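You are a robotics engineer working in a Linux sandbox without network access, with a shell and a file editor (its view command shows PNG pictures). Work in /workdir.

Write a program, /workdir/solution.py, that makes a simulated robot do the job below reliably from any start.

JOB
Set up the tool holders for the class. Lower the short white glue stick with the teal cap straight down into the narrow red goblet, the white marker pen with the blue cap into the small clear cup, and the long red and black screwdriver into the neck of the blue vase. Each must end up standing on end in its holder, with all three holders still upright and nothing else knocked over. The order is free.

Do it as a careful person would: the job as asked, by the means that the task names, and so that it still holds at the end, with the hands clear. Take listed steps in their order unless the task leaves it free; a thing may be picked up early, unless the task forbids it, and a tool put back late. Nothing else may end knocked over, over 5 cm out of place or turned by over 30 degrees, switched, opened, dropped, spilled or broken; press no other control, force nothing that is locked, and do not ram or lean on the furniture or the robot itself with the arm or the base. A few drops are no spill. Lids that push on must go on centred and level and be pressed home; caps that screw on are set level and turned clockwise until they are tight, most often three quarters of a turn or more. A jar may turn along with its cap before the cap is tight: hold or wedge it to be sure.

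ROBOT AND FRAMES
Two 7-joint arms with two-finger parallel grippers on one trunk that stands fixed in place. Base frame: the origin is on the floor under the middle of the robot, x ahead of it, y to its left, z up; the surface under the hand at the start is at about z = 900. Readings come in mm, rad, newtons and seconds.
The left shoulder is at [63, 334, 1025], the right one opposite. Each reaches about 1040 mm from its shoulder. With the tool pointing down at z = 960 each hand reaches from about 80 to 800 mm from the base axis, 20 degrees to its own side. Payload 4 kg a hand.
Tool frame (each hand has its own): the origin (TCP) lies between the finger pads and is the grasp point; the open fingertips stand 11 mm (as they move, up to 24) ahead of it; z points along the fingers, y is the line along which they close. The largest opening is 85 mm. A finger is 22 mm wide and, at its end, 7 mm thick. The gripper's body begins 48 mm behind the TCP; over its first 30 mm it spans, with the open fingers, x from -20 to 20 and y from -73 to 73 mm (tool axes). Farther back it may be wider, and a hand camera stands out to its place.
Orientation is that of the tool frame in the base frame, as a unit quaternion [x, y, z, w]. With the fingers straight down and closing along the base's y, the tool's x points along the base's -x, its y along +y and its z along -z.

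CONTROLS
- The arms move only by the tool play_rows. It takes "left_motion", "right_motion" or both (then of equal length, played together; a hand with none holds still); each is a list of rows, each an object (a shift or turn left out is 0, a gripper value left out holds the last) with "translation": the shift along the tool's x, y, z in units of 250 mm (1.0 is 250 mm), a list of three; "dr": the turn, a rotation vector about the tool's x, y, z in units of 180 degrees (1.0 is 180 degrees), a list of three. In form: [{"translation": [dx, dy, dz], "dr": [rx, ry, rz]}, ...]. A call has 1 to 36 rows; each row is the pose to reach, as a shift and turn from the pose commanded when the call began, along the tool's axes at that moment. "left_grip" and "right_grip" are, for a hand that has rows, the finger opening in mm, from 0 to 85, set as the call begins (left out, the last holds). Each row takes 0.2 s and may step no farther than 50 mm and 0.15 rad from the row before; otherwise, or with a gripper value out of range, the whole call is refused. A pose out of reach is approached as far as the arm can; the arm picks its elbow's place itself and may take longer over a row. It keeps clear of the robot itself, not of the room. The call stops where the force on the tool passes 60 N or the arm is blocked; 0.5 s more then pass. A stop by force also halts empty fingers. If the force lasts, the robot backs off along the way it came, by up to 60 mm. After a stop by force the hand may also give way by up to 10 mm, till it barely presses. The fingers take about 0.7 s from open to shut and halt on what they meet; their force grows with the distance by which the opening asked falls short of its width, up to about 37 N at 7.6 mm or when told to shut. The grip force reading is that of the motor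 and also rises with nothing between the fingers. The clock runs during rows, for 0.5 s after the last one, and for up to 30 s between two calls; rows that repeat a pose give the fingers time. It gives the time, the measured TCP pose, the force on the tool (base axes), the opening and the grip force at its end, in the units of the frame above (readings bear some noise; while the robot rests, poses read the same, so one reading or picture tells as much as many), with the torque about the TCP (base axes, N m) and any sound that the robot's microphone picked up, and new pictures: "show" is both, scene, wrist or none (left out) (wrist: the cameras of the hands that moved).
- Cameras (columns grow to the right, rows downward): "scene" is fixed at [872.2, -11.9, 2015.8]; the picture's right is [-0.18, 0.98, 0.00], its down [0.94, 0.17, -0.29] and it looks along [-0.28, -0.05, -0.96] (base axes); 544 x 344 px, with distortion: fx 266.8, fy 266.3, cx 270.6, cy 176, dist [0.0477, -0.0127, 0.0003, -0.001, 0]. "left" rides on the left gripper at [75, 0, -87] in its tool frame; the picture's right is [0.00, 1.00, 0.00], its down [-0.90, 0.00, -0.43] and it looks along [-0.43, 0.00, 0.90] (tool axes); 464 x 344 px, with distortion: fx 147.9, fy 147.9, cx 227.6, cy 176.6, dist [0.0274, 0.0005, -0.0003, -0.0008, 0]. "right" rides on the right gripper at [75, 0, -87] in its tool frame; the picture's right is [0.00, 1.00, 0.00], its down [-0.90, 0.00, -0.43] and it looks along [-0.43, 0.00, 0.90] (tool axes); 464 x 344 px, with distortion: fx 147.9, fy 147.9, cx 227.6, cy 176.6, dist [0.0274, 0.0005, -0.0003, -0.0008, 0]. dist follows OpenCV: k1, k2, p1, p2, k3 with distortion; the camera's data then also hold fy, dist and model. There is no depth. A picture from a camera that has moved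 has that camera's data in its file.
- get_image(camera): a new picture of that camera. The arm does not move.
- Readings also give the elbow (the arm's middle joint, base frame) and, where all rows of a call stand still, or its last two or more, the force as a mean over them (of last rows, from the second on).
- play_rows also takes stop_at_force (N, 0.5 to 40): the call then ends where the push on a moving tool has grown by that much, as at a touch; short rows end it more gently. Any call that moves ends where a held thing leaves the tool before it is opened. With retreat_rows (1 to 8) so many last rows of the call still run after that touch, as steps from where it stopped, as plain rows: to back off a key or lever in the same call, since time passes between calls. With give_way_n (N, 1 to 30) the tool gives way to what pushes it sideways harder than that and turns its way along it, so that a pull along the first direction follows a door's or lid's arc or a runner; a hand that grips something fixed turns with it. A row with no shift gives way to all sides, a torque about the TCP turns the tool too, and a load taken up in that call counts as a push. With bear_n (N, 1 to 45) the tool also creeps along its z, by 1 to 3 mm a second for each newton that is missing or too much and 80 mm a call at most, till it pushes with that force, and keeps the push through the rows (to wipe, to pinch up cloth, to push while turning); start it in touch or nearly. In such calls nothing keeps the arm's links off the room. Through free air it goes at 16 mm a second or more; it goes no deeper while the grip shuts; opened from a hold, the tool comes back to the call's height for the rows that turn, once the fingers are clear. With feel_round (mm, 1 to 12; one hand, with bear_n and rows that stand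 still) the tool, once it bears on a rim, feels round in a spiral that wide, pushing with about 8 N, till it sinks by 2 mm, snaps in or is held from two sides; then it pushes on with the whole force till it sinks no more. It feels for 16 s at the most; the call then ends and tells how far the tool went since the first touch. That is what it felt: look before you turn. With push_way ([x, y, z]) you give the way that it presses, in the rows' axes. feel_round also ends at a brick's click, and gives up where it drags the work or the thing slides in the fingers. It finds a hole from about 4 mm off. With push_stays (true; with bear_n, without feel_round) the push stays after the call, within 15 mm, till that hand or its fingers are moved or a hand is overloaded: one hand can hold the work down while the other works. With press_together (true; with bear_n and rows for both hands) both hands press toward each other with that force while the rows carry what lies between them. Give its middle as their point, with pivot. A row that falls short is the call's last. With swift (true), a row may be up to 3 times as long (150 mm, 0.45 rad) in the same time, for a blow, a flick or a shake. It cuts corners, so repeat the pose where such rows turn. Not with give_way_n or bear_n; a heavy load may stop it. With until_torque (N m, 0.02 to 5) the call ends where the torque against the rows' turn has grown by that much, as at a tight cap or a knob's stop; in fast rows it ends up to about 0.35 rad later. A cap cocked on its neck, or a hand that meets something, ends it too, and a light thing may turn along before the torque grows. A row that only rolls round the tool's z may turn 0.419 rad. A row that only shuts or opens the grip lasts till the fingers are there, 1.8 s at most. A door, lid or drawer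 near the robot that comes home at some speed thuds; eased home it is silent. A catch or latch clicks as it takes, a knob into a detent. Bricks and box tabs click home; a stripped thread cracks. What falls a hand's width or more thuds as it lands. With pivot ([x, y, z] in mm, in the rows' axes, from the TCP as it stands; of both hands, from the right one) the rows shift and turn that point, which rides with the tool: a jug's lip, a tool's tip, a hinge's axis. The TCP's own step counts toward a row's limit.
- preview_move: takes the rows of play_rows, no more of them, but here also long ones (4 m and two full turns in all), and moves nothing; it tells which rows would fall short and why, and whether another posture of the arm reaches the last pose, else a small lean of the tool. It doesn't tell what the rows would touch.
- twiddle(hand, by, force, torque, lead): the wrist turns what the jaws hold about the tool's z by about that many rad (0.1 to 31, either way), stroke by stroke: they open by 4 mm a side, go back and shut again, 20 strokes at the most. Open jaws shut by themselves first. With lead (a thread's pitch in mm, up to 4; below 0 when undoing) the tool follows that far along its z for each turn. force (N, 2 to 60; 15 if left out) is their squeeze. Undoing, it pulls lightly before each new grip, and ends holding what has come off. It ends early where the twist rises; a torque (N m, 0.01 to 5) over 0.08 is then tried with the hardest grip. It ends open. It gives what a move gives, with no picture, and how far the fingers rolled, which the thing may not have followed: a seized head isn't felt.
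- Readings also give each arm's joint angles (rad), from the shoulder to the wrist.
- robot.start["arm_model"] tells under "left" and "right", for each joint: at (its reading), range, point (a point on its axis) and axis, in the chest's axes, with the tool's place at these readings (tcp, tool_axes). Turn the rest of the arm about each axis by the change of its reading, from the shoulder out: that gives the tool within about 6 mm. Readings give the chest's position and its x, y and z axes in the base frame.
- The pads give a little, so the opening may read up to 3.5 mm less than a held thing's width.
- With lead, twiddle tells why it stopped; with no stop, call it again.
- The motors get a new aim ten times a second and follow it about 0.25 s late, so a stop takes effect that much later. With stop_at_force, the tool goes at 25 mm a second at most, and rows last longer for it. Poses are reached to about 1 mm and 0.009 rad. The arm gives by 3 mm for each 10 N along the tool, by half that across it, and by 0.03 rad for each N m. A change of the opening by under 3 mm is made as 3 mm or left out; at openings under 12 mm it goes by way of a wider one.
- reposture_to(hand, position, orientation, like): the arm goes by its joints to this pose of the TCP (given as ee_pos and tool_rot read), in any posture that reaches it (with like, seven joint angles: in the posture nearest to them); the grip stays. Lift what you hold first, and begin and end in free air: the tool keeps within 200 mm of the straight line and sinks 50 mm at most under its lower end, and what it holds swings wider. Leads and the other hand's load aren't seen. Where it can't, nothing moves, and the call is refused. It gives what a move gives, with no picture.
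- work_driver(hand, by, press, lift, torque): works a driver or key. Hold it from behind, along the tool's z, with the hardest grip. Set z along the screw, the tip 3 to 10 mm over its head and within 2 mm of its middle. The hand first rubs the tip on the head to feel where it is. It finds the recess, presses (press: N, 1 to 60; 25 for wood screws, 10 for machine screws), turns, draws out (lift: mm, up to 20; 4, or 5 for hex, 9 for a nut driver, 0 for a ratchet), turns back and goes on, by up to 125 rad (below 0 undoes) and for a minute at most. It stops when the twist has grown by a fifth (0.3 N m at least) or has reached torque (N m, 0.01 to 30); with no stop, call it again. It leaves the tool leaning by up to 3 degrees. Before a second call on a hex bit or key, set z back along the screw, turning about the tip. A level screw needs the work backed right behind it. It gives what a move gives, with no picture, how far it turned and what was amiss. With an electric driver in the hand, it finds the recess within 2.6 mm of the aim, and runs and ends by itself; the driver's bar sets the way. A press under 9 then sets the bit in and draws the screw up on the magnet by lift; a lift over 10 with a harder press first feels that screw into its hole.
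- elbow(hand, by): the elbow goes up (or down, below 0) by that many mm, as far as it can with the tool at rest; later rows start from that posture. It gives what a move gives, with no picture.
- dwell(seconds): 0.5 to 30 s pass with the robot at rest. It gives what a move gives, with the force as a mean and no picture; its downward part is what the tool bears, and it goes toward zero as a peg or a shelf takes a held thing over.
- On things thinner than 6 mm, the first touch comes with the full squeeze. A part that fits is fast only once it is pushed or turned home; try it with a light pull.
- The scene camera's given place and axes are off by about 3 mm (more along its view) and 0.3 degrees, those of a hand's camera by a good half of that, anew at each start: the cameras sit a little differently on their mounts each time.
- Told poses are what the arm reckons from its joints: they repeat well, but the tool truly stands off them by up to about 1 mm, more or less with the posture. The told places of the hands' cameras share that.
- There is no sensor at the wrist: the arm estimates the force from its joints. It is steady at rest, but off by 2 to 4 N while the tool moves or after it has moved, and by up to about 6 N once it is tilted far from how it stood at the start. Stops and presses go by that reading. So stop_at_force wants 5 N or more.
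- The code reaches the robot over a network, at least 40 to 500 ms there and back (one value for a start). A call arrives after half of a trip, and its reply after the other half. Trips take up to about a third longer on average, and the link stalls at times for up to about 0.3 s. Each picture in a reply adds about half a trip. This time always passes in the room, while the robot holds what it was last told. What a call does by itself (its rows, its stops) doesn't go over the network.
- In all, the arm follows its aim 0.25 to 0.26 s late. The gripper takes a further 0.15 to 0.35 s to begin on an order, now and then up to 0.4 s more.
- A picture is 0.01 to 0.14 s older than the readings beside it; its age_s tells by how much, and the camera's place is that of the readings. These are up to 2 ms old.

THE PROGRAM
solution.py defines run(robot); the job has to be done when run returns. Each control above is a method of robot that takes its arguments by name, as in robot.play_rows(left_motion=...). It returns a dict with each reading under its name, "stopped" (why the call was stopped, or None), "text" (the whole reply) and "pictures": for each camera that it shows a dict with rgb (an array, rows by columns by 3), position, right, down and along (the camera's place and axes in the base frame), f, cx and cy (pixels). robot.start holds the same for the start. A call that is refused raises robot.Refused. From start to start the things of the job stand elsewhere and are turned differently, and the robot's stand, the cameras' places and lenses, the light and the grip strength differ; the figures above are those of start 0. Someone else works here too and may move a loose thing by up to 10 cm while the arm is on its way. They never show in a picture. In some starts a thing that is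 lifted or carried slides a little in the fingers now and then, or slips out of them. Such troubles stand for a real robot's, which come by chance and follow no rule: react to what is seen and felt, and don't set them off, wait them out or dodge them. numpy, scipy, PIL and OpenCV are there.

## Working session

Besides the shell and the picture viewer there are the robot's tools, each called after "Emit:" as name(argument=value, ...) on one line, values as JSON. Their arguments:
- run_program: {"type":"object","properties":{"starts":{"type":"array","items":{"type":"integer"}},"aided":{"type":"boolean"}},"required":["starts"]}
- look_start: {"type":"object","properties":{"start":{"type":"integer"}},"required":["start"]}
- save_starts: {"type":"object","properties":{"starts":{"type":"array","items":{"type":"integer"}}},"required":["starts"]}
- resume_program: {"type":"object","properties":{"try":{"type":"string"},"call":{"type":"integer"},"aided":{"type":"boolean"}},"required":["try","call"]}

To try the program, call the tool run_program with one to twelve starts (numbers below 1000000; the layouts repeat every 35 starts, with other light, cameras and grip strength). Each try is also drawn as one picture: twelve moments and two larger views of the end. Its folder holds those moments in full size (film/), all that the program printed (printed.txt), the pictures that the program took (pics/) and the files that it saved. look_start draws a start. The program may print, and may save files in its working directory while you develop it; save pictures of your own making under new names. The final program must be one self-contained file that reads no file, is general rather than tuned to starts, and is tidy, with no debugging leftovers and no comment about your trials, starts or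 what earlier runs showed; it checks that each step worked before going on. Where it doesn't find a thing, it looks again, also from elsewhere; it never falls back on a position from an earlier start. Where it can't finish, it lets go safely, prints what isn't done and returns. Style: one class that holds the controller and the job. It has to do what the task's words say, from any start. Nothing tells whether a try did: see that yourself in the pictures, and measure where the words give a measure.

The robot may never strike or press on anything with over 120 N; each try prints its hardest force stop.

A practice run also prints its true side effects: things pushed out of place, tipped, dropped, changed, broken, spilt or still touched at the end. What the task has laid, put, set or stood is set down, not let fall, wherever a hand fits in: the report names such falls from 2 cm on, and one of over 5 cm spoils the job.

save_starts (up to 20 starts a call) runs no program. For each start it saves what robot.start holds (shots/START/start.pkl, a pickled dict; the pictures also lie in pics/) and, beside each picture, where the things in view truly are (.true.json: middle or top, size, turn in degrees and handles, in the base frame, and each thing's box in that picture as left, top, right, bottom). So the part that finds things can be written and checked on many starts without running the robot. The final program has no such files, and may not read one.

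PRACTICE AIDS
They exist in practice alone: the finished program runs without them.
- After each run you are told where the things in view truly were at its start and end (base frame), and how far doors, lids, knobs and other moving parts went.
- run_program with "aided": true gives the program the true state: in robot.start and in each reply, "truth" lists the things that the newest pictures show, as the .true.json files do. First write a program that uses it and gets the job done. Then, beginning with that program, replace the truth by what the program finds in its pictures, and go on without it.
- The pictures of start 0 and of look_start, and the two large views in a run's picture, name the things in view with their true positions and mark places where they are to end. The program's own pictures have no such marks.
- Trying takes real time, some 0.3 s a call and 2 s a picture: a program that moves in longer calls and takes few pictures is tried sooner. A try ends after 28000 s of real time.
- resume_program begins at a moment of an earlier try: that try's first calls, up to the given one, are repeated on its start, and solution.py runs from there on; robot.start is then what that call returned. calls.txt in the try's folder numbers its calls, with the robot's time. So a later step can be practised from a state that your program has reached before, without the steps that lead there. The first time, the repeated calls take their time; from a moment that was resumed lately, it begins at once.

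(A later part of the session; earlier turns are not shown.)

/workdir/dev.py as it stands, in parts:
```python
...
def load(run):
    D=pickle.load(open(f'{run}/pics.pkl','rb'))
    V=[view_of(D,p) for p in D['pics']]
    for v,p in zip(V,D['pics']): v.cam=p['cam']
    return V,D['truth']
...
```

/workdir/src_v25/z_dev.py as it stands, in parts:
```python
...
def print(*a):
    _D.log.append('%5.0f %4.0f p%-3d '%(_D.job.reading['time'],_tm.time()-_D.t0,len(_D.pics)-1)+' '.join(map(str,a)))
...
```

Emit:
run_program(starts=[1039,1040,1041,1042,1043,1044,1045,1046,1047,1048,1049])

```text
start 1039: the program ran to its end; ended at 373 s after 239 calls; force stops 0; side effects: none; picture: runs/027_start1039/film.png
truly, at the start (base frame, mm): marker pen middle [402.0, 453.0, 909.0], turned -161.0 degrees; rinsing cup middle [214.0, 428.0, 943.0], turned -154.0 degrees; glue stick middle [534.0, 610.0, 948.0], turned -126.0 degrees; faceted goblet middle [627.0, 705.0, 961.0], turned -137.0 degrees; cross screwdriver middle [338.0, 192.0, 915.0], turned -124.0 degrees; fluted vase middle [407.0, 72.0, 977.0], turned -161.0 degrees; owl figurine middle [438.0, 366.0, 930.0], turned -35.0 degrees; gnome figurine middle [479.0, 330.0, 937.0], turned -60.0 degrees; cracked beehive figurine middle [290.0, 573.0, 922.0], turned 97.0 degrees; small toad figurine middle [206.0, 568.0, 909.0], turned 71.0 degrees; cracked printed ball middle [171.0, 589.0, 917.0], turned 154.0 degrees; penguin figurine middle [516.0, 288.0, 927.0], turned -25.0 degrees; plywood tile middle [369.0, 575.0, 902.0], turned -45.0 degrees; toad figurine middle [245.0, 623.0, 920.0], turned -60.0 degrees; large printer power switch middle [73.0, 592.0, 926.0], slid to 0.0 (shut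 0.0, open 9.0); plastic squeegee middle [325.0, 694.0, 946.0], turned -45.0 degrees
truly, at the end (base frame, mm): marker pen middle [213.0, 430.0, 972.0], turned 141.0 degrees; rinsing cup middle [214.0, 428.0, 943.0], turned -154.0 degrees; glue stick middle [627.0, 707.0, 989.0], turned -105.0 degrees; faceted goblet middle [627.0, 705.0, 961.0], turned -137.0 degrees; cross screwdriver middle [404.0, 73.0, 1036.0], turned 172.0 degrees; fluted vase middle [407.0, 72.0, 977.0], turned -161.0 degrees; owl figurine middle [438.0, 366.0, 930.0], turned -35.0 degrees; cracked beehive figurine middle [290.0, 573.0, 922.0], turned 97.0 degrees; gnome figurine middle [479.0, 330.0, 937.0], turned -60.0 degrees; toad figurine middle [245.0, 623.0, 920.0], turned -60.0 degrees; plywood tile middle [369.0, 575.0, 902.0], turned -45.0 degrees; penguin figurine middle [516.0, 288.0, 927.0], turned -25.0 degrees; plastic squeegee middle [325.0, 694.0, 946.0], turned -45.0 degrees
truly, parts that move: large printer power switch slides from 0 (shut) to 9 (open) mm: 0 at the start, 0 to 0 on the way, 0 at the end; large printer heat button slides from 0 (shut) to 2 (open) mm: -0 at the start, -0 to -0 on the way, -0 at the end; print bed slides from 0 (shut) to 210 (open) mm: 0 at the start, 0 to 0 on the way, 0 at the end; model dial turns from -45 (shut) to 45 (open) degrees: 0 at the start, 0 to 0 on the way, 0 at the end; print button slides from 0 (shut) to 2 (open) mm: -0 at the start, -0 to -0 on the way, -0 at the end; small spray bottle trigger turns from 0 (shut) to 20 (open) degrees: -0 at the start, -0 to -0 on the way, -0 at the end; print head slides from -110 (shut) to 115 (open) mm: 0 at the start, 0 to 0 on the way, 0 at the end
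Setback: something has been moved

start 1040: the program ran to its end; ended at 374 s after 232 calls; force stops 0; side effects: none; picture: runs/027_start1040/film.png
truly, at the start (base frame, mm): marker pen middle [653.0, 15.0, 909.0], turned -13.0 degrees; rinsing cup middle [448.0, 174.0, 943.0], turned 7.0 degrees; glue stick middle [792.0, 57.0, 948.0], turned -132.0 degrees; faceted goblet middle [916.0, 95.0, 961.0], turned -58.0 degrees; cross screwdriver middle [408.0, -93.0, 915.0], turned -10.0 degrees; fluted vase middle [439.0, -391.0, 977.0], turned 36.0 degrees; gnome figurine middle [572.0, -105.0, 937.0], turned -105.0 degrees; owl figurine middle [568.0, -51.0, 930.0], turned -80.0 degrees; penguin figurine middle [569.0, -161.0, 927.0], turned -70.0 degrees; small toad figurine middle [547.0, 256.0, 909.0], turned 26.0 degrees; cracked printed ball middle [538.0, 295.0, 917.0], turned 109.0 degrees; large printer power switch middle [470.0, 367.0, 926.0], slid to 0.0 (shut 0.0, open 9.0); cracked beehive figurine middle [610.0, 200.0, 922.0], turned 52.0 degrees; fox figurine middle [567.0, -221.0, 925.0], turned -100.0 degrees; chick figurine middle [572.0, -270.0, 920.0], turned -60.0 degrees; toad figurine middle [614.0, 267.0, 920.0], turned -105.0 degrees
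truly, at the end (base frame, mm): marker pen middle [446.0, 173.0, 971.0], turned 44.0 degrees; rinsing cup middle [448.0, 174.0, 943.0], turned 7.0 degrees; glue stick middle [915.0, 94.0, 989.0], turned -157.0 degrees; faceted goblet middle [916.0, 95.0, 961.0], turned -58.0 degrees; cross screwdriver middle [435.0, -392.0, 1036.0], turned -162.0 degrees; fluted vase middle [439.0, -391.0, 977.0], turned 36.0 degrees; print button middle [432.0, 403.0, 924.0], slid to -0.0 (shut 0.0, open 2.0); large printer heat button middle [432.0, 431.0, 924.0], slid to -0.0 (shut 0.0, open 2.0); large printer power switch middle [470.0, 367.0, 926.0], slid to 0.0 (shut 0.0, open 9.0); model dial middle [440.0, 576.0, 936.0], turned to 0.0 degrees (shut -45.0, open 45.0); cracked printed ball middle [538.0, 295.0, 917.0], turned 109.0 degrees; gold build plate middle [574.0, 493.0, 982.0], turned -90.0 degrees; print bed middle [575.0, 493.0, 975.0], slid to 0.0 (shut 0.0, open 210.0)
truly, parts that move: large printer power switch slides from 0 (shut) to 9 (open) mm: 0 at the start, 0 to 0 on the way, 0 at the end; large printer heat button slides from 0 (shut) to 2 (open) mm: -0 at the start, -0 to -0 on the way, -0 at the end; model dial turns from -45 (shut) to 45 (open) degrees: 0 at the start, 0 to 0 on the way, 0 at the end; print bed slides from 0 (shut) to 210 (open) mm: 0 at the start, 0 to 0 on the way, 0 at the end; print button slides from 0 (shut) to 2 (open) mm: -0 at the start, -0 to -0 on the way, -0 at the end; print head slides from -110 (shut) to 115 (open) mm: 0 at the start, 0 to 0 on the way, 0 at the end; small spray bottle trigger turns from 0 (shut) to 20 (open) degrees: -0 at the start, -0 to -0 on the way, -0 at the end

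start 1041: the program ran to its end; ended at 648 s after 353 calls; force stops 0; side effects: goblet was pushed out of place; picture: runs/027_start1041/film.png
truly, at the start (base frame, mm): marker pen middle [540.0, 69.0, 909.0], turned -79.0 degrees; rinsing cup middle [435.0, -18.0, 943.0], turned 11.0 degrees; glue stick middle [789.0, -26.0, 948.0], turned 155.0 degrees; faceted goblet middle [918.0, -27.0, 929.0], turned 66.0 degrees; cross screwdriver middle [403.0, -167.0, 915.0], turned -15.0 degrees; fluted vase middle [340.0, -447.0, 977.0], turned -143.0 degrees; gnome figurine middle [572.0, -155.0, 937.0], turned -105.0 degrees; owl figurine middle [568.0, -101.0, 930.0], turned -80.0 degrees; penguin figurine middle [569.0, -211.0, 927.0], turned -70.0 degrees; small toad figurine middle [547.0, 206.0, 909.0], turned 26.0 degrees; cracked printed ball middle [538.0, 245.0, 917.0], turned 109.0 degrees; large printer power switch middle [470.0, 317.0, 926.0], slid to 0.0 (shut 0.0, open 9.0); cracked beehive figurine middle [610.0, 150.0, 922.0], turned 52.0 degrees; fox figurine middle [567.0, -271.0, 925.0], turned -100.0 degrees; toad figurine middle [614.0, 217.0, 920.0], turned -105.0 degrees; chick figurine middle [572.0, -320.0, 920.0], turned -60.0 degrees
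truly, at the end (base frame, mm): marker pen middle [434.0, -16.0, 972.0], turned -6.0 degrees; rinsing cup middle [435.0, -18.0, 943.0], turned 11.0 degrees; glue stick middle [892.0, -53.0, 989.0], turned 175.0 degrees; faceted goblet middle [891.0, -52.0, 961.0], turned 60.0 degrees; cross screwdriver middle [339.0, -443.0, 1035.0], turned 81.0 degrees; fluted vase middle [340.0, -447.0, 977.0], turned -143.0 degrees; large printer heat button middle [432.0, 381.0, 924.0], slid to -0.0 (shut 0.0, open 2.0); large printer power switch middle [470.0, 317.0, 926.0], slid to 0.0 (shut 0.0, open 9.0); model dial middle [440.0, 526.0, 936.0], turned to 0.0 degrees (shut -45.0, open 45.0); gold build plate middle [574.0, 443.0, 982.0], turned -90.0 degrees; print bed middle [575.0, 443.0, 975.0], slid to 0.0 (shut 0.0, open 210.0); cracked printed ball middle [538.0, 245.0, 917.0], turned 109.0 degrees
truly, parts that move: large printer power switch slides from 0 (shut) to 9 (open) mm: 0 at the start, 0 to 0 on the way, 0 at the end; large printer heat button slides from 0 (shut) to 2 (open) mm: -0 at the start, -0 to -0 on the way, -0 at the end; model dial turns from -45 (shut) to 45 (open) degrees: 0 at the start, 0 to 0 on the way, 0 at the end; print bed slides from 0 (shut) to 210 (open) mm: 0 at the start, 0 to 0 on the way, 0 at the end; print button slides from 0 (shut) to 2 (open) mm: -0 at the start, -0 to -0 on the way, -0 at the end; small spray bottle trigger turns from 0 (shut) to 20 (open) degrees: -0 at the start, -0 to -0 on the way, -0 at the end
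Setback: the screwdriver slipped out of the fingers

start 1042: the program ran to its end; ended at 370 s after 238 calls; force stops 0; side effects: none; picture: runs/027_start1042/film.png
truly, at the start (base frame, mm): marker pen middle [394.0, 207.0, 909.0], turned -120.0 degrees; rinsing cup middle [265.0, 441.0, 943.0], turned -97.0 degrees; glue stick middle [500.0, 525.0, 948.0], turned -108.0 degrees; faceted goblet middle [537.0, 799.0, 961.0], turned -71.0 degrees; cross screwdriver middle [339.0, 272.0, 915.0], turned 35.0 degrees; fluted vase middle [696.0, -47.0, 977.0], turned -73.0 degrees; owl figurine middle [508.0, 366.0, 930.0], turned -35.0 degrees; small toad figurine middle [276.0, 568.0, 909.0], turned 71.0 degrees; cracked beehive figurine middle [360.0, 573.0, 922.0], turned 97.0 degrees; gnome figurine middle [549.0, 330.0, 937.0], turned -60.0 degrees; cracked printed ball middle [242.0, 589.0, 917.0], turned 154.0 degrees; toad figurine middle [316.0, 623.0, 920.0], turned -60.0 degrees; large printer power switch middle [143.0, 592.0, 926.0], slid to 0.0 (shut 0.0, open 9.0); plywood tile middle [440.0, 575.0, 902.0], turned -45.0 degrees; penguin figurine middle [587.0, 288.0, 927.0], turned -25.0 degrees; print button middle [91.0, 590.0, 924.0], slid to -0.0 (shut 0.0, open 2.0)
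truly, at the end (base frame, mm): marker pen middle [265.0, 440.0, 972.0], turned -13.0 degrees; rinsing cup middle [265.0, 441.0, 943.0], turned -97.0 degrees; glue stick middle [537.0, 798.0, 989.0], turned -108.0 degrees; faceted goblet middle [537.0, 799.0, 961.0], turned -71.0 degrees; cross screwdriver middle [693.0, -45.0, 1036.0], turned 149.0 degrees; fluted vase middle [696.0, -47.0, 977.0], turned -73.0 degrees; small toad figurine middle [276.0, 568.0, 909.0], turned 71.0 degrees; cracked printed ball middle [242.0, 589.0, 917.0], turned 154.0 degrees; cracked beehive figurine middle [360.0, 573.0, 922.0], turned 97.0 degrees; toad figurine middle [316.0, 623.0, 920.0], turned -60.0 degrees; owl figurine middle [508.0, 366.0, 930.0], turned -35.0 degrees; gnome figurine middle [549.0, 330.0, 937.0], turned -60.0 degrees; plywood tile middle [440.0, 575.0, 902.0], turned -45.0 degrees
truly, parts that move: large printer power switch slides from 0 (shut) to 9 (open) mm: 0 at the start, 0 to 0 on the way, 0 at the end; print button slides from 0 (shut) to 2 (open) mm: -0 at the start, -0 to -0 on the way, -0 at the end; large printer heat button slides from 0 (shut) to 2 (open) mm: -0 at the start, -0 to -0 on the way, -0 at the end; print bed slides from 0 (shut) to 210 (open) mm: 0 at the start, 0 to 0 on the way, 0 at the end; model dial turns from -45 (shut) to 45 (open) degrees: 0 at the start, 0 to 0 on the way, 0 at the end; print head slides from -110 (shut) to 115 (open) mm: 0 at the start, 0 to 0 on the way, 0 at the end; kitchen scale tare button slides from 0 (shut) to 2 (open) mm: -0 at the start, -0 to -0 on the way, -0 at the end

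start 1043: the program ran to its end; ended at 456 s after 278 calls; force stops 0; side effects: none; picture: runs/027_start1043/film.png
truly, at the start (base frame, mm): marker pen middle [512.0, 65.0, 909.0], turned 134.0 degrees; rinsing cup middle [482.0, 179.0, 943.0], turned -16.0 degrees; glue stick middle [642.0, 3.0, 948.0], turned -105.0 degrees; faceted goblet middle [987.0, 57.0, 961.0], turned -30.0 degrees; cross screwdriver middle [414.0, -105.0, 915.0], turned 37.0 degrees; fluted vase middle [458.0, -323.0, 977.0], turned 174.0 degrees; large printer power switch middle [520.0, 317.0, 926.0], slid to 0.0 (shut 0.0, open 9.0); gnome figurine middle [622.0, -155.0, 937.0], turned -105.0 degrees; cracked printed ball middle [588.0, 245.0, 917.0], turned 109.0 degrees; small toad figurine middle [597.0, 206.0, 909.0], turned 26.0 degrees; owl figurine middle [618.0, -101.0, 930.0], turned -80.0 degrees; large printer heat button middle [482.0, 381.0, 924.0], slid to -0.0 (shut 0.0, open 2.0); penguin figurine middle [619.0, -211.0, 927.0], turned -70.0 degrees; fox figurine middle [617.0, -271.0, 925.0], turned -100.0 degrees; cracked beehive figurine middle [660.0, 150.0, 922.0], turned 52.0 degrees
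truly, at the end (base frame, mm): marker pen middle [480.0, 179.0, 971.0], turned 30.0 degrees; rinsing cup middle [482.0, 179.0, 943.0], turned -16.0 degrees; glue stick middle [987.0, 58.0, 989.0], turned -128.0 degrees; faceted goblet middle [987.0, 57.0, 961.0], turned -30.0 degrees; cross screwdriver middle [457.0, -319.0, 1034.0], turned 91.0 degrees; fluted vase middle [458.0, -323.0, 977.0], turned 175.0 degrees; model dial middle [490.0, 526.0, 936.0], turned to 0.0 degrees (shut -45.0, open 45.0)
truly, parts that move: large printer power switch slides from 0 (shut) to 9 (open) mm: 0 at the start, 0 to 0 on the way, 0 at the end; large printer heat button slides from 0 (shut) to 2 (open) mm: -0 at the start, -0 to -0 on the way, -0 at the end; model dial turns from -45 (shut) to 45 (open) degrees: 0 at the start, 0 to 0 on the way, 0 at the end; print bed slides from 0 (shut) to 210 (open) mm: 0 at the start, 0 to 0 on the way, 0 at the end; print button slides from 0 (shut) to 2 (open) mm: -0 at the start, -0 to -0 on the way, -0 at the end; small spray bottle trigger turns from 0 (shut) to 20 (open) degrees: -0 at the start, -0 to -0 on the way, -0 at the end
Setback: something has been moved

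start 1044: the program ran to its end; ended at 348 s after 220 calls; force stops 0; side effects: none; picture: runs/027_start1044/film.png
truly, at the start (base frame, mm): marker pen middle [644.0, 59.0, 909.0], turned 7.0 degrees; rinsing cup middle [521.0, 192.0, 943.0], turned -79.0 degrees; glue stick middle [787.0, 144.0, 948.0], turned 117.0 degrees; faceted goblet middle [863.0, 73.0, 961.0], turned -43.0 degrees; cross screwdriver middle [425.0, -37.0, 915.0], turned 145.0 degrees; fluted vase middle [420.0, -341.0, 977.0], turned -83.0 degrees; gnome figurine middle [622.0, -105.0, 937.0], turned -105.0 degrees; penguin figurine middle [619.0, -161.0, 927.0], turned -70.0 degrees; large printer power switch middle [520.0, 367.0, 926.0], slid to 0.0 (shut 0.0, open 9.0); owl figurine middle [618.0, -51.0, 930.0], turned -80.0 degrees; fox figurine middle [617.0, -221.0, 925.0], turned -100.0 degrees; small toad figurine middle [597.0, 256.0, 909.0], turned 26.0 degrees; cracked printed ball middle [588.0, 295.0, 917.0], turned 109.0 degrees; chick figurine middle [622.0, -270.0, 920.0], turned -60.0 degrees
truly, at the end (base frame, mm): marker pen middle [520.0, 193.0, 972.0], turned 127.0 degrees; rinsing cup middle [521.0, 192.0, 943.0], turned -79.0 degrees; glue stick middle [863.0, 74.0, 989.0], turned 107.0 degrees; faceted goblet middle [863.0, 73.0, 961.0], turned -43.0 degrees; cross screwdriver middle [418.0, -339.0, 1034.0], turned 118.0 degrees; fluted vase middle [420.0, -342.0, 977.0], turned -82.0 degrees; large printer heat button middle [482.0, 431.0, 924.0], slid to -0.0 (shut 0.0, open 2.0); large printer power switch middle [520.0, 367.0, 926.0], slid to 0.0 (shut 0.0, open 9.0); model dial middle [490.0, 576.0, 936.0], turned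 to 0.0 degrees (shut -45.0, open 45.0)
truly, parts that move: large printer power switch slides from 0 (shut) to 9 (open) mm: 0 at the start, 0 to 0 on the way, 0 at the end; large printer heat button slides from 0 (shut) to 2 (open) mm: -0 at the start, -0 to -0 on the way, -0 at the end; model dial turns from -45 (shut) to 45 (open) degrees: 0 at the start, 0 to 0 on the way, 0 at the end; print bed slides from 0 (shut) to 210 (open) mm: 0 at the start, 0 to 0 on the way, 0 at the end; print button slides from 0 (shut) to 2 (open) mm: -0 at the start, -0 to -0 on the way, -0 at the end; small spray bottle trigger turns from 0 (shut) to 20 (open) degrees: -0 at the start, -0 to -0 on the way, -0 at the end

start 1045: the program ran to its end; ended at 389 s after 249 calls; force stops 0; side effects: none; picture: runs/027_start1045/film.png
truly, at the start (base frame, mm): marker pen middle [475.0, 54.0, 909.0], turned -18.0 degrees; rinsing cup middle [452.0, 211.0, 943.0], turned -28.0 degrees; glue stick middle [737.0, 180.0, 948.0], turned 157.0 degrees; faceted goblet middle [922.0, 134.0, 961.0], turned -95.0 degrees; cross screwdriver middle [363.0, -87.0, 915.0], turned -149.0 degrees; fluted vase middle [429.0, -359.0, 977.0], turned 4.0 degrees; gnome figurine middle [572.0, -105.0, 937.0], turned -105.0 degrees; owl figurine middle [568.0, -51.0, 930.0], turned -80.0 degrees; penguin figurine middle [569.0, -161.0, 927.0], turned -70.0 degrees; large printer power switch middle [470.0, 367.0, 926.0], slid to 0.0 (shut 0.0, open 9.0); fox figurine middle [567.0, -221.0, 925.0], turned -100.0 degrees; cracked printed ball middle [538.0, 295.0, 917.0], turned 109.0 degrees; small toad figurine middle [547.0, 256.0, 909.0], turned 26.0 degrees; large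 printer heat button middle [432.0, 431.0, 924.0], slid to -0.0 (shut 0.0, open 2.0); chick figurine middle [572.0, -270.0, 920.0], turned -60.0 degrees; cracked beehive figurine middle [610.0, 200.0, 922.0], turned 52.0 degrees
truly, at the end (base frame, mm): marker pen middle [450.0, 211.0, 972.0], turned 32.0 degrees; rinsing cup middle [452.0, 211.0, 943.0], turned -28.0 degrees; glue stick middle [921.0, 135.0, 989.0], turned 118.0 degrees; faceted goblet middle [922.0, 134.0, 961.0], turned -95.0 degrees; cross screwdriver middle [426.0, -356.0, 1036.0], turned 125.0 degrees; fluted vase middle [429.0, -359.0, 977.0], turned 4.0 degrees; model dial middle [440.0, 576.0, 936.0], turned to 0.0 degrees (shut -45.0, open 45.0); cracked printed ball middle [538.0, 295.0, 917.0], turned 109.0 degrees; gold build plate middle [574.0, 493.0, 982.0], turned -90.0 degrees; print bed middle [575.0, 493.0, 975.0], slid to 0.0 (shut 0.0, open 210.0)
truly, parts that move: large printer power switch slides from 0 (shut) to 9 (open) mm: 0 at the start, 0 to 0 on the way, 0 at the end; large printer heat button slides from 0 (shut) to 2 (open) mm: -0 at the start, -0 to -0 on the way, -0 at the end; model dial turns from -45 (shut) to 45 (open) degrees: 0 at the start, 0 to 0 on the way, 0 at the end; print bed slides from 0 (shut) to 210 (open) mm: 0 at the start, 0 to 0 on the way, 0 at the end; print button slides from 0 (shut) to 2 (open) mm: -0 at the start, -0 to -0 on the way, -0 at the end; small spray bottle trigger turns from 0 (shut) to 20 (open) degrees: -0 at the start, -0 to -0 on the way, -0 at the end

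start 1046: the program ran to its end; ended at 430 s after 245 calls; force stops 0; side effects: none; picture: runs/027_start1046/film.png
truly, at the start (base frame, mm): marker pen middle [525.0, 39.0, 909.0], turned -174.0 degrees; rinsing cup middle [462.0, 160.0, 943.0], turned 47.0 degrees; glue stick middle [757.0, 173.0, 948.0], turned -147.0 degrees; faceted goblet middle [919.0, 178.0, 961.0], turned -180.0 degrees; cross screwdriver middle [345.0, -51.0, 915.0], turned -96.0 degrees; fluted vase middle [378.0, -332.0, 977.0], turned -97.0 degrees; gnome figurine middle [572.0, -105.0, 937.0], turned -105.0 degrees; penguin figurine middle [569.0, -161.0, 927.0], turned -70.0 degrees; fox figurine middle [567.0, -221.0, 925.0], turned -100.0 degrees; owl figurine middle [568.0, -51.0, 930.0], turned -80.0 degrees; large printer power switch middle [470.0, 367.0, 926.0], slid to 0.0 (shut 0.0, open 9.0); small toad figurine middle [547.0, 256.0, 909.0], turned 26.0 degrees; cracked printed ball middle [538.0, 295.0, 917.0], turned 109.0 degrees; chick figurine middle [572.0, -270.0, 920.0], turned -60.0 degrees; cracked beehive figurine middle [610.0, 200.0, 922.0], turned 52.0 degrees; large printer heat button middle [432.0, 431.0, 924.0], slid to -0.0 (shut 0.0, open 2.0)
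truly, at the end (base frame, mm): marker pen middle [460.0, 158.0, 972.0], turned -19.0 degrees; rinsing cup middle [462.0, 160.0, 943.0], turned 47.0 degrees; glue stick middle [920.0, 176.0, 989.0], turned 166.0 degrees; faceted goblet middle [919.0, 177.0, 961.0], turned -180.0 degrees; cross screwdriver middle [378.0, -328.0, 1036.0], turned 94.0 degrees; fluted vase middle [378.0, -332.0, 977.0], turned -97.0 degrees; model dial middle [440.0, 576.0, 936.0], turned to 0.0 degrees (shut -45.0, open 45.0); cracked printed ball middle [538.0, 295.0, 917.0], turned 109.0 degrees; gold build plate middle [574.0, 493.0, 982.0], turned -90.0 degrees; print bed middle [575.0, 493.0, 975.0], slid to 0.0 (shut 0.0, open 210.0)
truly, parts that move: large printer power switch slides from 0 (shut) to 9 (open) mm: 0 at the start, 0 to 0 on the way, 0 at the end; large printer heat button slides from 0 (shut) to 2 (open) mm: -0 at the start, -0 to -0 on the way, -0 at the end; model dial turns from -45 (shut) to 45 (open) degrees: 0 at the start, 0 to 0 on the way, 0 at the end; print bed slides from 0 (shut) to 210 (open) mm: 0 at the start, 0 to 0 on the way, 0 at the end; print button slides from 0 (shut) to 2 (open) mm: -0 at the start, -0 to -0 on the way, -0 at the end

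start 1047: the program ran to its end; ended at 428 s after 266 calls; force stops 0; side effects: none; picture: runs/027_start1047/film.png
truly, at the start (base frame, mm): marker pen middle [529.0, -46.0, 909.0], turned 142.0 degrees; rinsing cup middle [409.0, 49.0, 943.0], turned -116.0 degrees; glue stick middle [695.0, -57.0, 948.0], turned 60.0 degrees; faceted goblet middle [813.0, -59.0, 961.0], turned -38.0 degrees; cross screwdriver middle [329.0, -202.0, 915.0], turned -175.0 degrees; fluted vase middle [311.0, -555.0, 977.0], turned -172.0 degrees; small toad figurine middle [497.0, 156.0, 909.0], turned 26.0 degrees; cracked beehive figurine middle [560.0, 100.0, 922.0], turned 52.0 degrees; cracked printed ball middle [488.0, 195.0, 917.0], turned 109.0 degrees; gnome figurine middle [522.0, -205.0, 937.0], turned -105.0 degrees; owl figurine middle [518.0, -151.0, 930.0], turned -80.0 degrees; large printer power switch middle [420.0, 267.0, 926.0], slid to 0.0 (shut 0.0, open 9.0); penguin figurine middle [519.0, -261.0, 927.0], turned -70.0 degrees; toad figurine middle [564.0, 167.0, 920.0], turned -105.0 degrees; fox figurine middle [517.0, -321.0, 925.0], turned -100.0 degrees; plywood tile middle [618.0, 45.0, 902.0], turned -90.0 degrees
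truly, at the end (base frame, mm): marker pen middle [407.0, 52.0, 972.0], turned -150.0 degrees; rinsing cup middle [409.0, 49.0, 943.0], turned -116.0 degrees; glue stick middle [813.0, -61.0, 989.0], turned 40.0 degrees; faceted goblet middle [813.0, -59.0, 961.0], turned -38.0 degrees; cross screwdriver middle [311.0, -552.0, 1036.0], turned 86.0 degrees; fluted vase middle [311.0, -556.0, 977.0], turned -171.0 degrees; large printer heat button middle [382.0, 331.0, 924.0], slid to -0.0 (shut 0.0, open 2.0); model dial middle [390.0, 476.0, 936.0], turned to 0.0 degrees (shut -45.0, open 45.0); large printer power switch middle [420.0, 267.0, 926.0], slid to 0.0 (shut 0.0, open 9.0); gold build plate middle [524.0, 393.0, 982.0], turned -90.0 degrees; print bed middle [525.0, 393.0, 975.0], slid to 0.0 (shut 0.0, open 210.0); fox figurine middle [517.0, -321.0, 925.0], turned -100.0 degrees; chick figurine middle [522.0, -370.0, 920.0], turned -60.0 degrees; penguin figurine middle [519.0, -261.0, 927.0], turned -70.0 degrees; cracked printed ball middle [488.0, 195.0, 917.0], turned 109.0 degrees; gnome figurine middle [522.0, -205.0, 937.0], turned -105.0 degrees
truly, parts that move: large printer power switch slides from 0 (shut) to 9 (open) mm: 0 at the start, 0 to 0 on the way, 0 at the end; large printer heat button slides from 0 (shut) to 2 (open) mm: -0 at the start, -0 to -0 on the way, -0 at the end; print bed slides from 0 (shut) to 210 (open) mm: 0 at the start, 0 to 0 on the way, 0 at the end; model dial turns from -45 (shut) to 45 (open) degrees: 0 at the start, 0 to 0 on the way, 0 at the end; print head slides from -110 (shut) to 115 (open) mm: 0 at the start, 0 to 0 on the way, 0 at the end; print button slides from 0 (shut) to 2 (open) mm: -0 at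 the start, -0 to -0 on the way, -0 at the end; kitchen scale tare button slides from 0 (shut) to 2 (open) mm: -0 at the start, -0 to -0 on the way, -0 at the end
Setback: the screwdriver slipped out of the fingers

start 1048: the program ran to its end; ended at 454 s after 238 calls; force stops 0; side effects: none; picture: runs/027_start1048/film.png
truly, at the start (base frame, mm): marker pen middle [471.0, -22.0, 909.0], turned -135.0 degrees; rinsing cup middle [620.0, -6.0, 943.0], turned 98.0 degrees; glue stick middle [779.0, 24.0, 948.0], turned -29.0 degrees; faceted goblet middle [915.0, 176.0, 961.0], turned -18.0 degrees; cross screwdriver middle [335.0, -235.0, 915.0], turned -93.0 degrees; fluted vase middle [464.0, -452.0, 977.0], turned 87.0 degrees; gnome figurine middle [572.0, -155.0, 937.0], turned -105.0 degrees; owl figurine middle [568.0, -101.0, 930.0], turned -80.0 degrees; small toad figurine middle [547.0, 206.0, 909.0], turned 26.0 degrees; cracked printed ball middle [538.0, 245.0, 917.0], turned 109.0 degrees; penguin figurine middle [569.0, -211.0, 927.0], turned -70.0 degrees; large printer power switch middle [470.0, 317.0, 926.0], slid to 0.0 (shut 0.0, open 9.0); cracked beehive figurine middle [610.0, 150.0, 922.0], turned 52.0 degrees; fox figurine middle [567.0, -271.0, 925.0], turned -100.0 degrees; toad figurine middle [614.0, 217.0, 920.0], turned -105.0 degrees; large printer heat button middle [432.0, 381.0, 924.0], slid to -0.0 (shut 0.0, open 2.0)
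truly, at the end (base frame, mm): marker pen middle [620.0, -7.0, 972.0], turned -3.0 degrees; rinsing cup middle [620.0, -6.0, 943.0], turned 98.0 degrees; glue stick middle [916.0, 175.0, 989.0], turned 11.0 degrees; faceted goblet middle [915.0, 176.0, 961.0], turned -18.0 degrees; cross screwdriver middle [463.0, -379.0, 1036.0], turned 173.0 degrees; fluted vase middle [467.0, -380.0, 977.0], turned 77.0 degrees; large printer power switch middle [470.0, 317.0, 926.0], slid to 0.0 (shut 0.0, open 9.0); model dial middle [440.0, 526.0, 936.0], turned to 0.0 degrees (shut -45.0, open 45.0); gold build plate middle [574.0, 443.0, 982.0], turned -90.0 degrees; print bed middle [575.0, 443.0, 975.0], slid to 0.0 (shut 0.0, open 210.0); cracked printed ball middle [538.0, 245.0, 917.0], turned 109.0 degrees
truly, parts that move: large printer power switch slides from 0 (shut) to 9 (open) mm: 0 at the start, 0 to 0 on the way, 0 at the end; large printer heat button slides from 0 (shut) to 2 (open) mm: -0 at the start, -0 to -0 on the way, -0 at the end; model dial turns from -45 (shut) to 45 (open) degrees: 0 at the start, 0 to 0 on the way, 0 at the end; print bed slides from 0 (shut) to 210 (open) mm: 0 at the start, 0 to 0 on the way, 0 at the end; print button slides from 0 (shut) to 2 (open) mm: -0 at the start, -0 to -0 on the way, -0 at the end; small spray bottle trigger turns from 0 (shut) to 20 (open) degrees: -0 at the start, -0 to -0 on the way, -0 at the end; print head slides from -110 (shut) to 115 (open) mm: 0 at the start, 0 to 0 on the way, 0 at the end

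start 1049: the program ran to its end; ended at 344 s after 219 calls; force stops 0; side effects: none; picture: runs/027_start1049/film.png
truly, at the start (base frame, mm): marker pen middle [599.0, -58.0, 909.0], turned 40.0 degrees; rinsing cup middle [457.0, 31.0, 943.0], turned -143.0 degrees; glue stick middle [735.0, -49.0, 948.0], turned -119.0 degrees; faceted goblet middle [812.0, -16.0, 961.0], turned 125.0 degrees; cross screwdriver middle [385.0, -207.0, 915.0], turned 32.0 degrees; fluted vase middle [421.0, -391.0, 977.0], turned -61.0 degrees; large printer power switch middle [470.0, 267.0, 926.0], slid to 0.0 (shut 0.0, open 9.0); cracked printed ball middle [538.0, 195.0, 917.0], turned 109.0 degrees; small toad figurine middle [547.0, 156.0, 909.0], turned 26.0 degrees; cracked beehive figurine middle [610.0, 100.0, 922.0], turned 52.0 degrees; toad figurine middle [614.0, 167.0, 920.0], turned -105.0 degrees; gnome figurine middle [572.0, -205.0, 937.0], turned -105.0 degrees; penguin figurine middle [569.0, -261.0, 927.0], turned -70.0 degrees; yellow filament strand middle [692.0, 376.0, 1249.0]; owl figurine middle [568.0, -151.0, 930.0], turned -80.0 degrees; fox figurine middle [567.0, -321.0, 925.0], turned -100.0 degrees
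truly, at the end (base frame, mm): marker pen middle [459.0, 30.0, 972.0], turned 143.0 degrees; rinsing cup middle [457.0, 31.0, 943.0], turned -143.0 degrees; glue stick middle [812.0, -17.0, 989.0], turned -119.0 degrees; faceted goblet middle [812.0, -16.0, 961.0], turned 125.0 degrees; cross screwdriver middle [420.0, -387.0, 1036.0], turned 101.0 degrees; fluted vase middle [421.0, -391.0, 977.0], turned -61.0 degrees; large printer heat button middle [432.0, 331.0, 924.0], slid to -0.0 (shut 0.0, open 2.0); model dial middle [440.0, 476.0, 936.0], turned to 0.0 degrees (shut -45.0, open 45.0); large printer power switch middle [470.0, 267.0, 926.0], slid to 0.0 (shut 0.0, open 9.0); gold build plate middle [574.0, 393.0, 982.0], turned -90.0 degrees; print bed middle [575.0, 393.0, 975.0], slid to 0.0 (shut 0.0, open 210.0)
truly, parts that move: large printer power switch slides from 0 (shut) to 9 (open) mm: 0 at the start, 0 to 0 on the way, 0 at the end; print bed slides from 0 (shut) to 210 (open) mm: 0 at the start, 0 to 0 on the way, 0 at the end; model dial turns from -45 (shut) to 45 (open) degrees: 0 at the start, 0 to 0 on the way, 0 at the end; print head slides from -110 (shut) to 115 (open) mm: 0 at the start, 0 to 0 on the way, 0 at the end; print button slides from 0 (shut) to 2 (open) mm: -0 at the start, -0 to -0 on the way, -0 at the end; large printer heat button slides from 0 (shut) to 2 (open) mm: -0 at the start, -0 to -0 on the way, -0 at the end; small spray bottle trigger turns from 0 (shut) to 20 (open) degrees: -0 at the start, -0 to -0 on the way, -0 at the end
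```

```bash
cd /workdir && md5sum solution.py final_v25.py && for s in 1039 1040 1041 1042 1043 1044 1045 1046 1047 1048 1049; do echo "== $s"; cat runs/027_start$s/printed.txt; done; ls runs/027_start1048 runs/027_start1048/film; ls runs/027_start1048/pics | wc -l
```

```text
336d5aedef4272b53396ca55e6572a86  solution.py
336d5aedef4272b53396ca55e6572a86  final_v25.py
== 1039
Setback: something has been moved
== 1040
== 1041
Setback: the screwdriver slipped out of the fingers
== 1042
== 1043
Setback: something has been moved
== 1044
== 1045
== 1046
== 1047
Setback: the screwdriver slipped out of the fingers
== 1048
== 1049
runs/027_start1048:
calls.txt
film
film.png
pics
printed.txt
solution.py

runs/027_start1048/film:
00_0s.png
01_20s.png
02_44s.png
03_69s.png
04_91s.png
05_117s.png
06_182s.png
07_227s.png
08_267s.png
09_322s.png
10_399s.png
11_454s.png
134
```

View /workdir/runs/027_start1048/film.png

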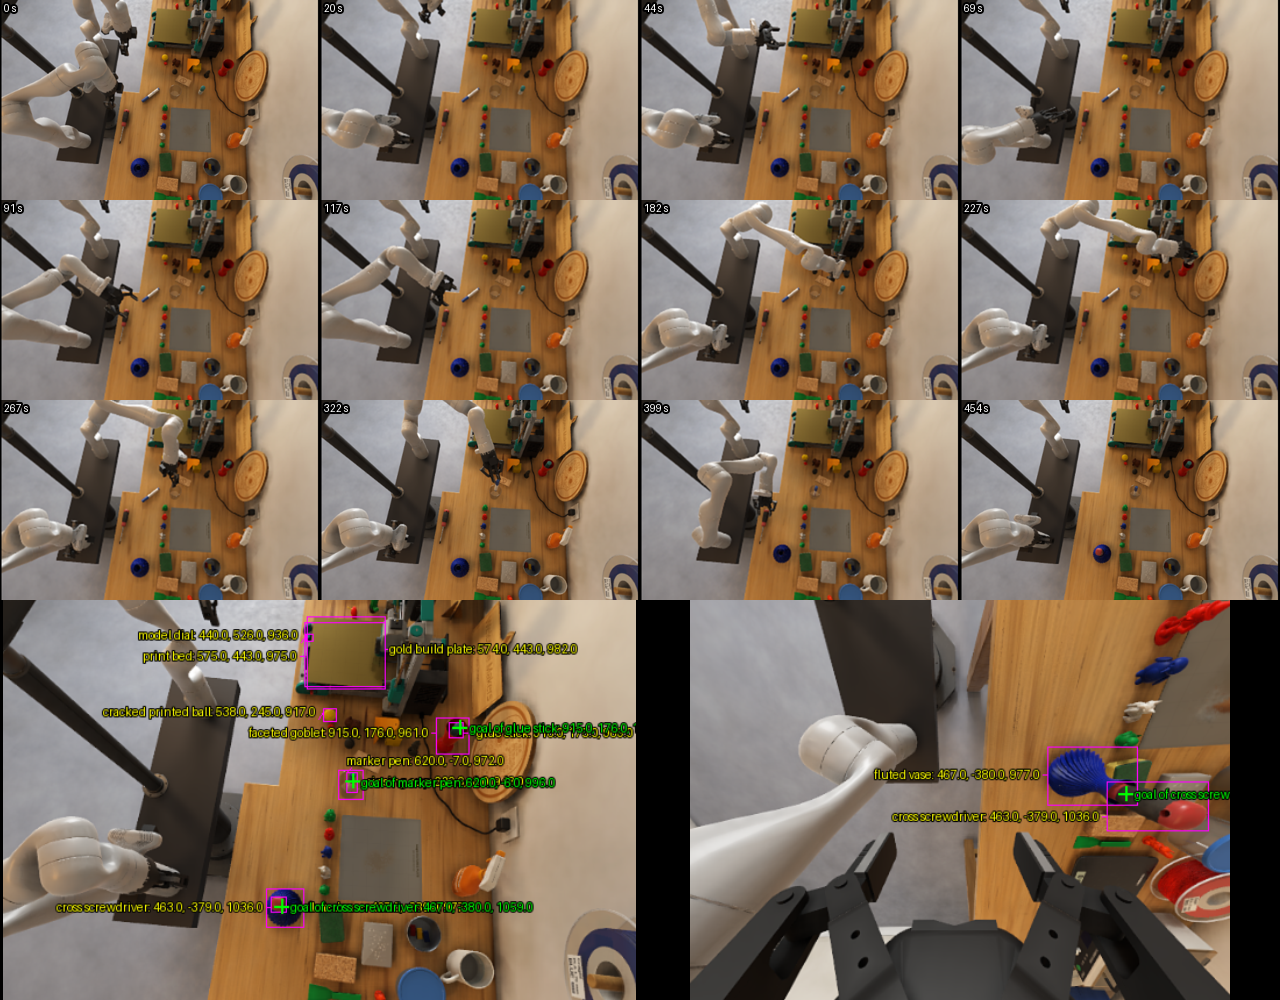

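```bash
cd /workdir/runs/027_start1048 && ls pics | grep png | tr '\n' ' '; echo; sed -n 150,200p calls.txt | cut -c1-200
```

```text
000_left.png 000_right.png 000_scene.png 009_scene.png 021_left.png 023_left.png 027_left.png 029_left.png 033_left.png 035_left.png 039_left.png 042_left.png 045_left.png 060_right.png 062_right.png 066_right.png 068_right.png 072_right.png 074_right.png 078_right.png 080_right.png 085_right.png 089_right.png 091_right.png 093_right.png 097_right.png 099_right.png 110_left.png 116_left.png 121_left.png 126_left.png 130_left.png 134_left.png 139_left.png 143_left.png 147_scene.png 148_left.png 150_left.png 158_left.png 164_left.png 169_left.png 173_left.png 176_left.png 181_left.png 185_left.png 189_left.png 193_left.png 199_left.png 201_scene.png 202_left.png 204_left.png 213_left.png 217_left.png 226_right.png 229_right.png 234_right.png 238_right.png 242_right.png 246_right.png 250_right.png 255_right.png 257_scene.png 258_right.png 260_right.png 267_right.png 272_right.png 276_scene.png 
150 287.4 s get_image
151 291.5 s reposture_to
152 293.5 s reposture_to
153 295.5 s reposture_to
154 295.9 s get_image
155 298.3 s play_rows
156 301.6 s play_rows
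157 302.0 s get_image
158 305.0 s play_rows
159 307.1 s play_rows
160 309.5 s play_rows
161 309.9 s get_image
162 312.4 s reposture_to
163 314.4 s reposture_to
164 316.3 s reposture_to
165 318.5 s reposture_to
166 318.9 s get_image
167 321.6 s play_rows
168 322.2 s get_image
169 322.7 s get_image
170 327.9 s play_rows
171 328.3 s get_image
172 331.5 s play_rows
173 333.4 s play_rows
174 335.6 s play_rows
175 338.1 s play_rows
176 340.3 s reposture_to
177 342.3 s reposture_to
178 344.2 s reposture_to
179 344.7 s get_image
180 347.5 s reposture_to
181 349.6 s reposture_to
182 351.8 s reposture_to
183 352.2 s get_image
184 355.2 s reposture_to
185 356.9 s reposture_to
186 358.9 s reposture_to
187 360.7 s reposture_to
188 362.7 s reposture_to
189 365.3 s reposture_to
190 367.3 s reposture_to
191 367.8 s get_image
192 370.2 s reposture_to
193 372.0 s reposture_to
194 372.4 s get_image
195 375.6 s reposture_to
196 377.1 s reposture_to
197 378.6 s reposture_to
198 379.0 s get_image
199 381.7 s reposture_to
200 383.8 s reposture_to
```

View /workdir/runs/027_start1041/film.png

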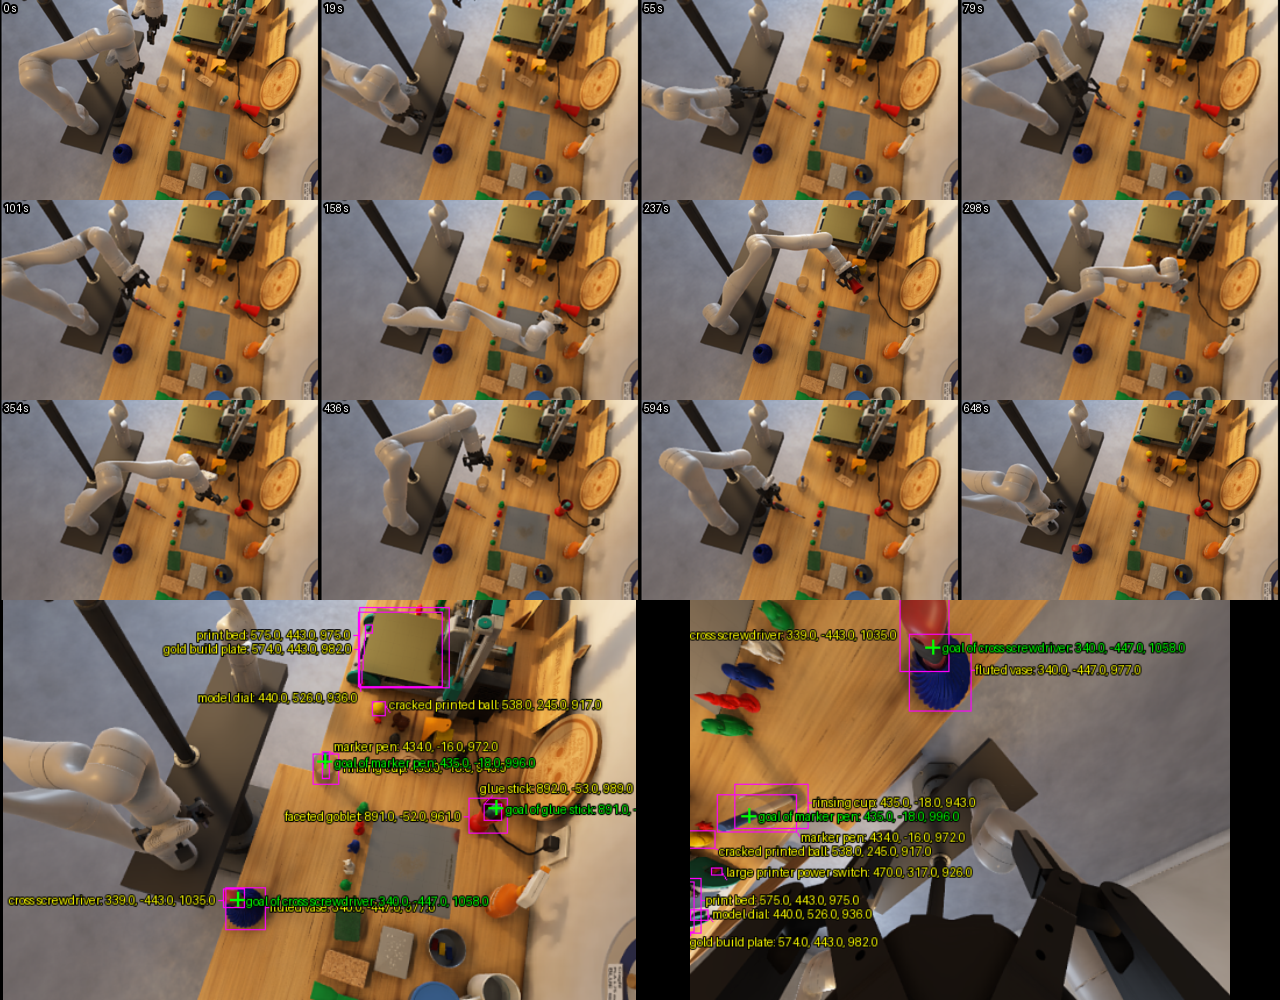

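View /workdir/runs/027_start1047/film.png

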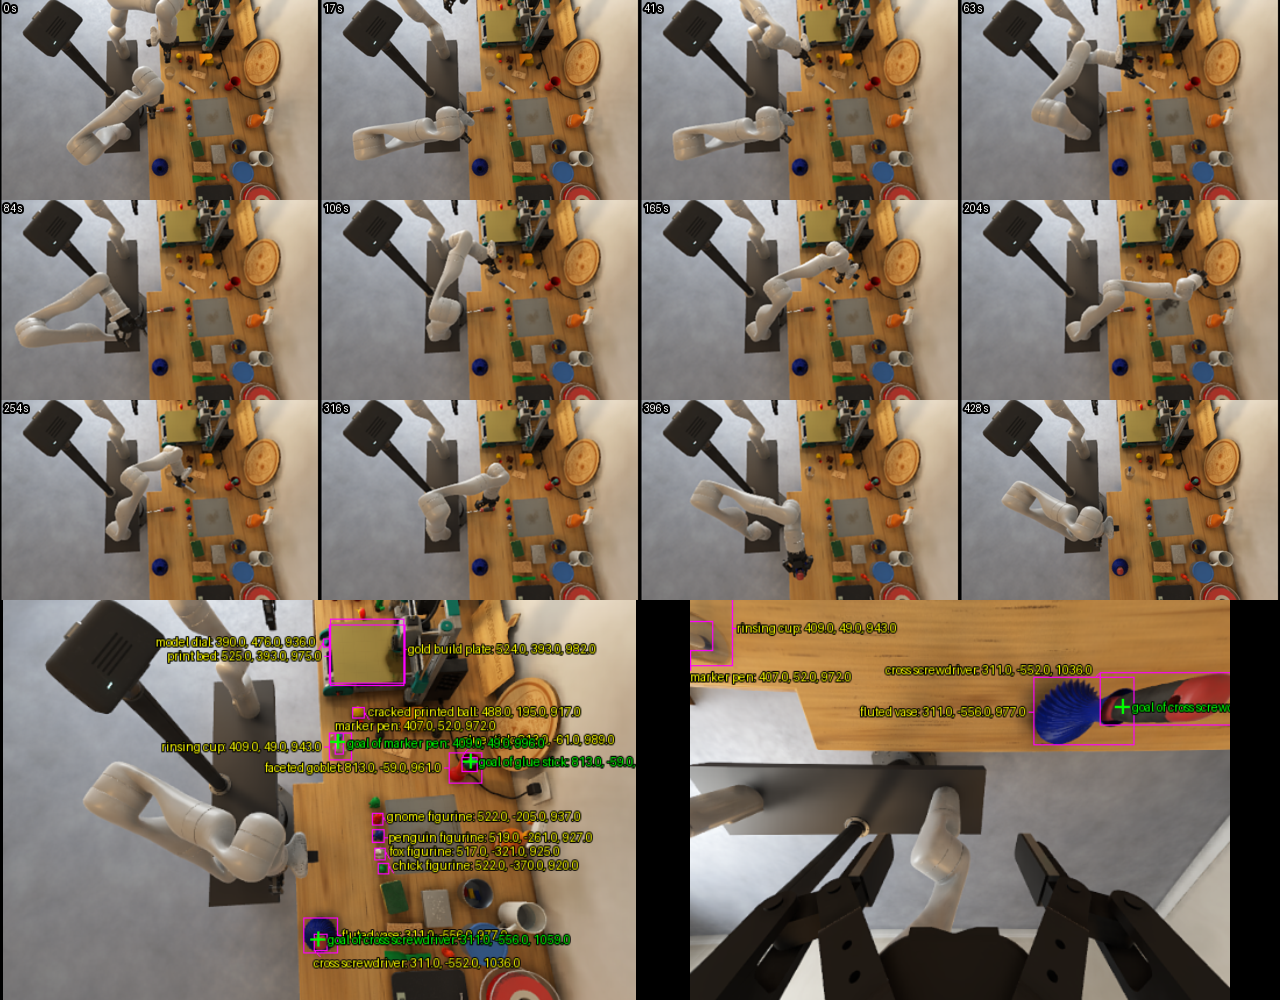

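```bash
cd /workdir && python3 - <<'E'
from PIL import Image, ImageDraw
import json
d='runs/027_start1048/pics/'
n=['201_scene','226_right','229_right','234_right','238_right','242_right','246_right','250_right','257_scene']
W,H=464,344
im=Image.new('RGB',(W*3,H*3))
for i,k in enumerate(n):
    p=Image.open(d+k+'.png').convert('RGB').resize((W,H))
    try:
        j=json.load(open(d+k+'.json')); pos=[round(v) for v in j.get('position')]
    except Exception as e: pos=''
    ImageDraw.Draw(p).text((4,4),f'{k} {pos}',fill=(255,255,0))
    print(k,pos)
    im.paste(p,((i%3)*W,(i//3)*H))
im.save('chk1048.png')
E
echo ---; grep -nE "open\(|pickle|imwrite|\.save\(|truth|import |^class |^def |print\(" solution.py | cut -c1-170
echo ---; grep -niE "start [0-9]|trial|debug|earlier run|TODO|layout" solution.py | cut -c1-170
python3 -m py_compile solution.py && echo compiled
```

```text
201_scene [562, -423, 2058]
226_right [446, -360, 1177]
229_right [442, -239, 1147]
234_right [317, -141, 1112]
238_right [247, -265, 1112]
242_right [339, -149, 1111]
246_right [339, -149, 1070]
250_right [339, -149, 1111]
257_scene [562, -423, 2058]
---
9:from itertools import product
10:from types import SimpleNamespace as Record
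12:import cv2
13:import numpy as np
14:from scipy import ndimage
15:from scipy.spatial import cKDTree
16:from scipy.spatial.distance import cdist
17:from scipy.spatial.transform import Rotation
94:def unit(v):
99:def level(heading):
104:def heading_of(v):
108:def tool_frame(heading, pitch, side=1):
117:def combinations(*values):
121:def length_of(name):
125:def radius_at(name, s):
129:def width_at(name, s):
134:def passing_width(name, s, axis):
140:def lying_axes(name, count):
145:def resting_axes(name, count):
149:def bench_pose(name, middle, axis):
156:def point_at(pose, s):
160:def middle_of(name, pose):
164:def turned(pose, s, angle):
170:def moved(name, before, after):
176:def distance_to(name, pose, points):
187:def make_arm(model, chest):
201:def forward(arm, q):
214:def settle(arm, q, tcp, frame, rounds=4):
229:def postures(arm, tcp, frame):
258:def fingertip(opening):
263:def hand_balls(opening):
273:def finger_balls(opening):
278:def load_balls(name, grip):
283:def arm_balls(arm, q, tool_balls):
293:def tool_poses(grip, pose):
309:def fingertip_height(tcp, frame, opening):
317:def project(view, points):
323:def rays(view):
329:def sample(image, pixels):
338:def cover(mask, view, corners):
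346:def gripper_parts(opening):
359:def make_view(picture, in_the_way):
387:def mount_error(views):
401:def robot_parts(arms, reading, camera):
416:def thing_parts(name, pose, margin):
426:def over_wood(view):
433:def without(view, parts):
443:def likeness(colour, tone):
448:def edge_evidence(colour, inner, outer):
460:def is_clear(name):
464:def band_at(name, s):
468:def band_evidence(name, band, inner, outer):
476:def rough_scores(name, feet, axes, views, slack=6):
501:def contour(name, pose, eye):
550:def contour_edges(name, pose, view, reach):
578:def fit_pose(name, pose, views, freedom, frame=np.eye(3), pivot=None, search=8.0):
610:def fit_resting(name, pose, views, search=8.0):
614:def fit_propped(name, pose, views):
621:def find_resting(name, views, middle=(0, 0), within=1150, tries=6):
653:def fit_held(name, pose, view, tcp, frame):
673:def fit_stowed(name, holder, holder_pose, depth, views):
687:def key_map(view, colour):
699:def depth_map(view, others):
727:def standing_points(views, scene):
756:def wood_map(view):
760:def seen_through(points, views):
770:def map_cells():
774:def distance_field(points, closed):
784:def bare_bench(views):
796:def look_up(grid, points):
803:class HolderJob:
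1482:            print(f"Setback: {setback}")
1508:                print(f"Not done: the {name} wasn't seen standing in the {holder}")
1511:def run(robot):
---
compiled
```

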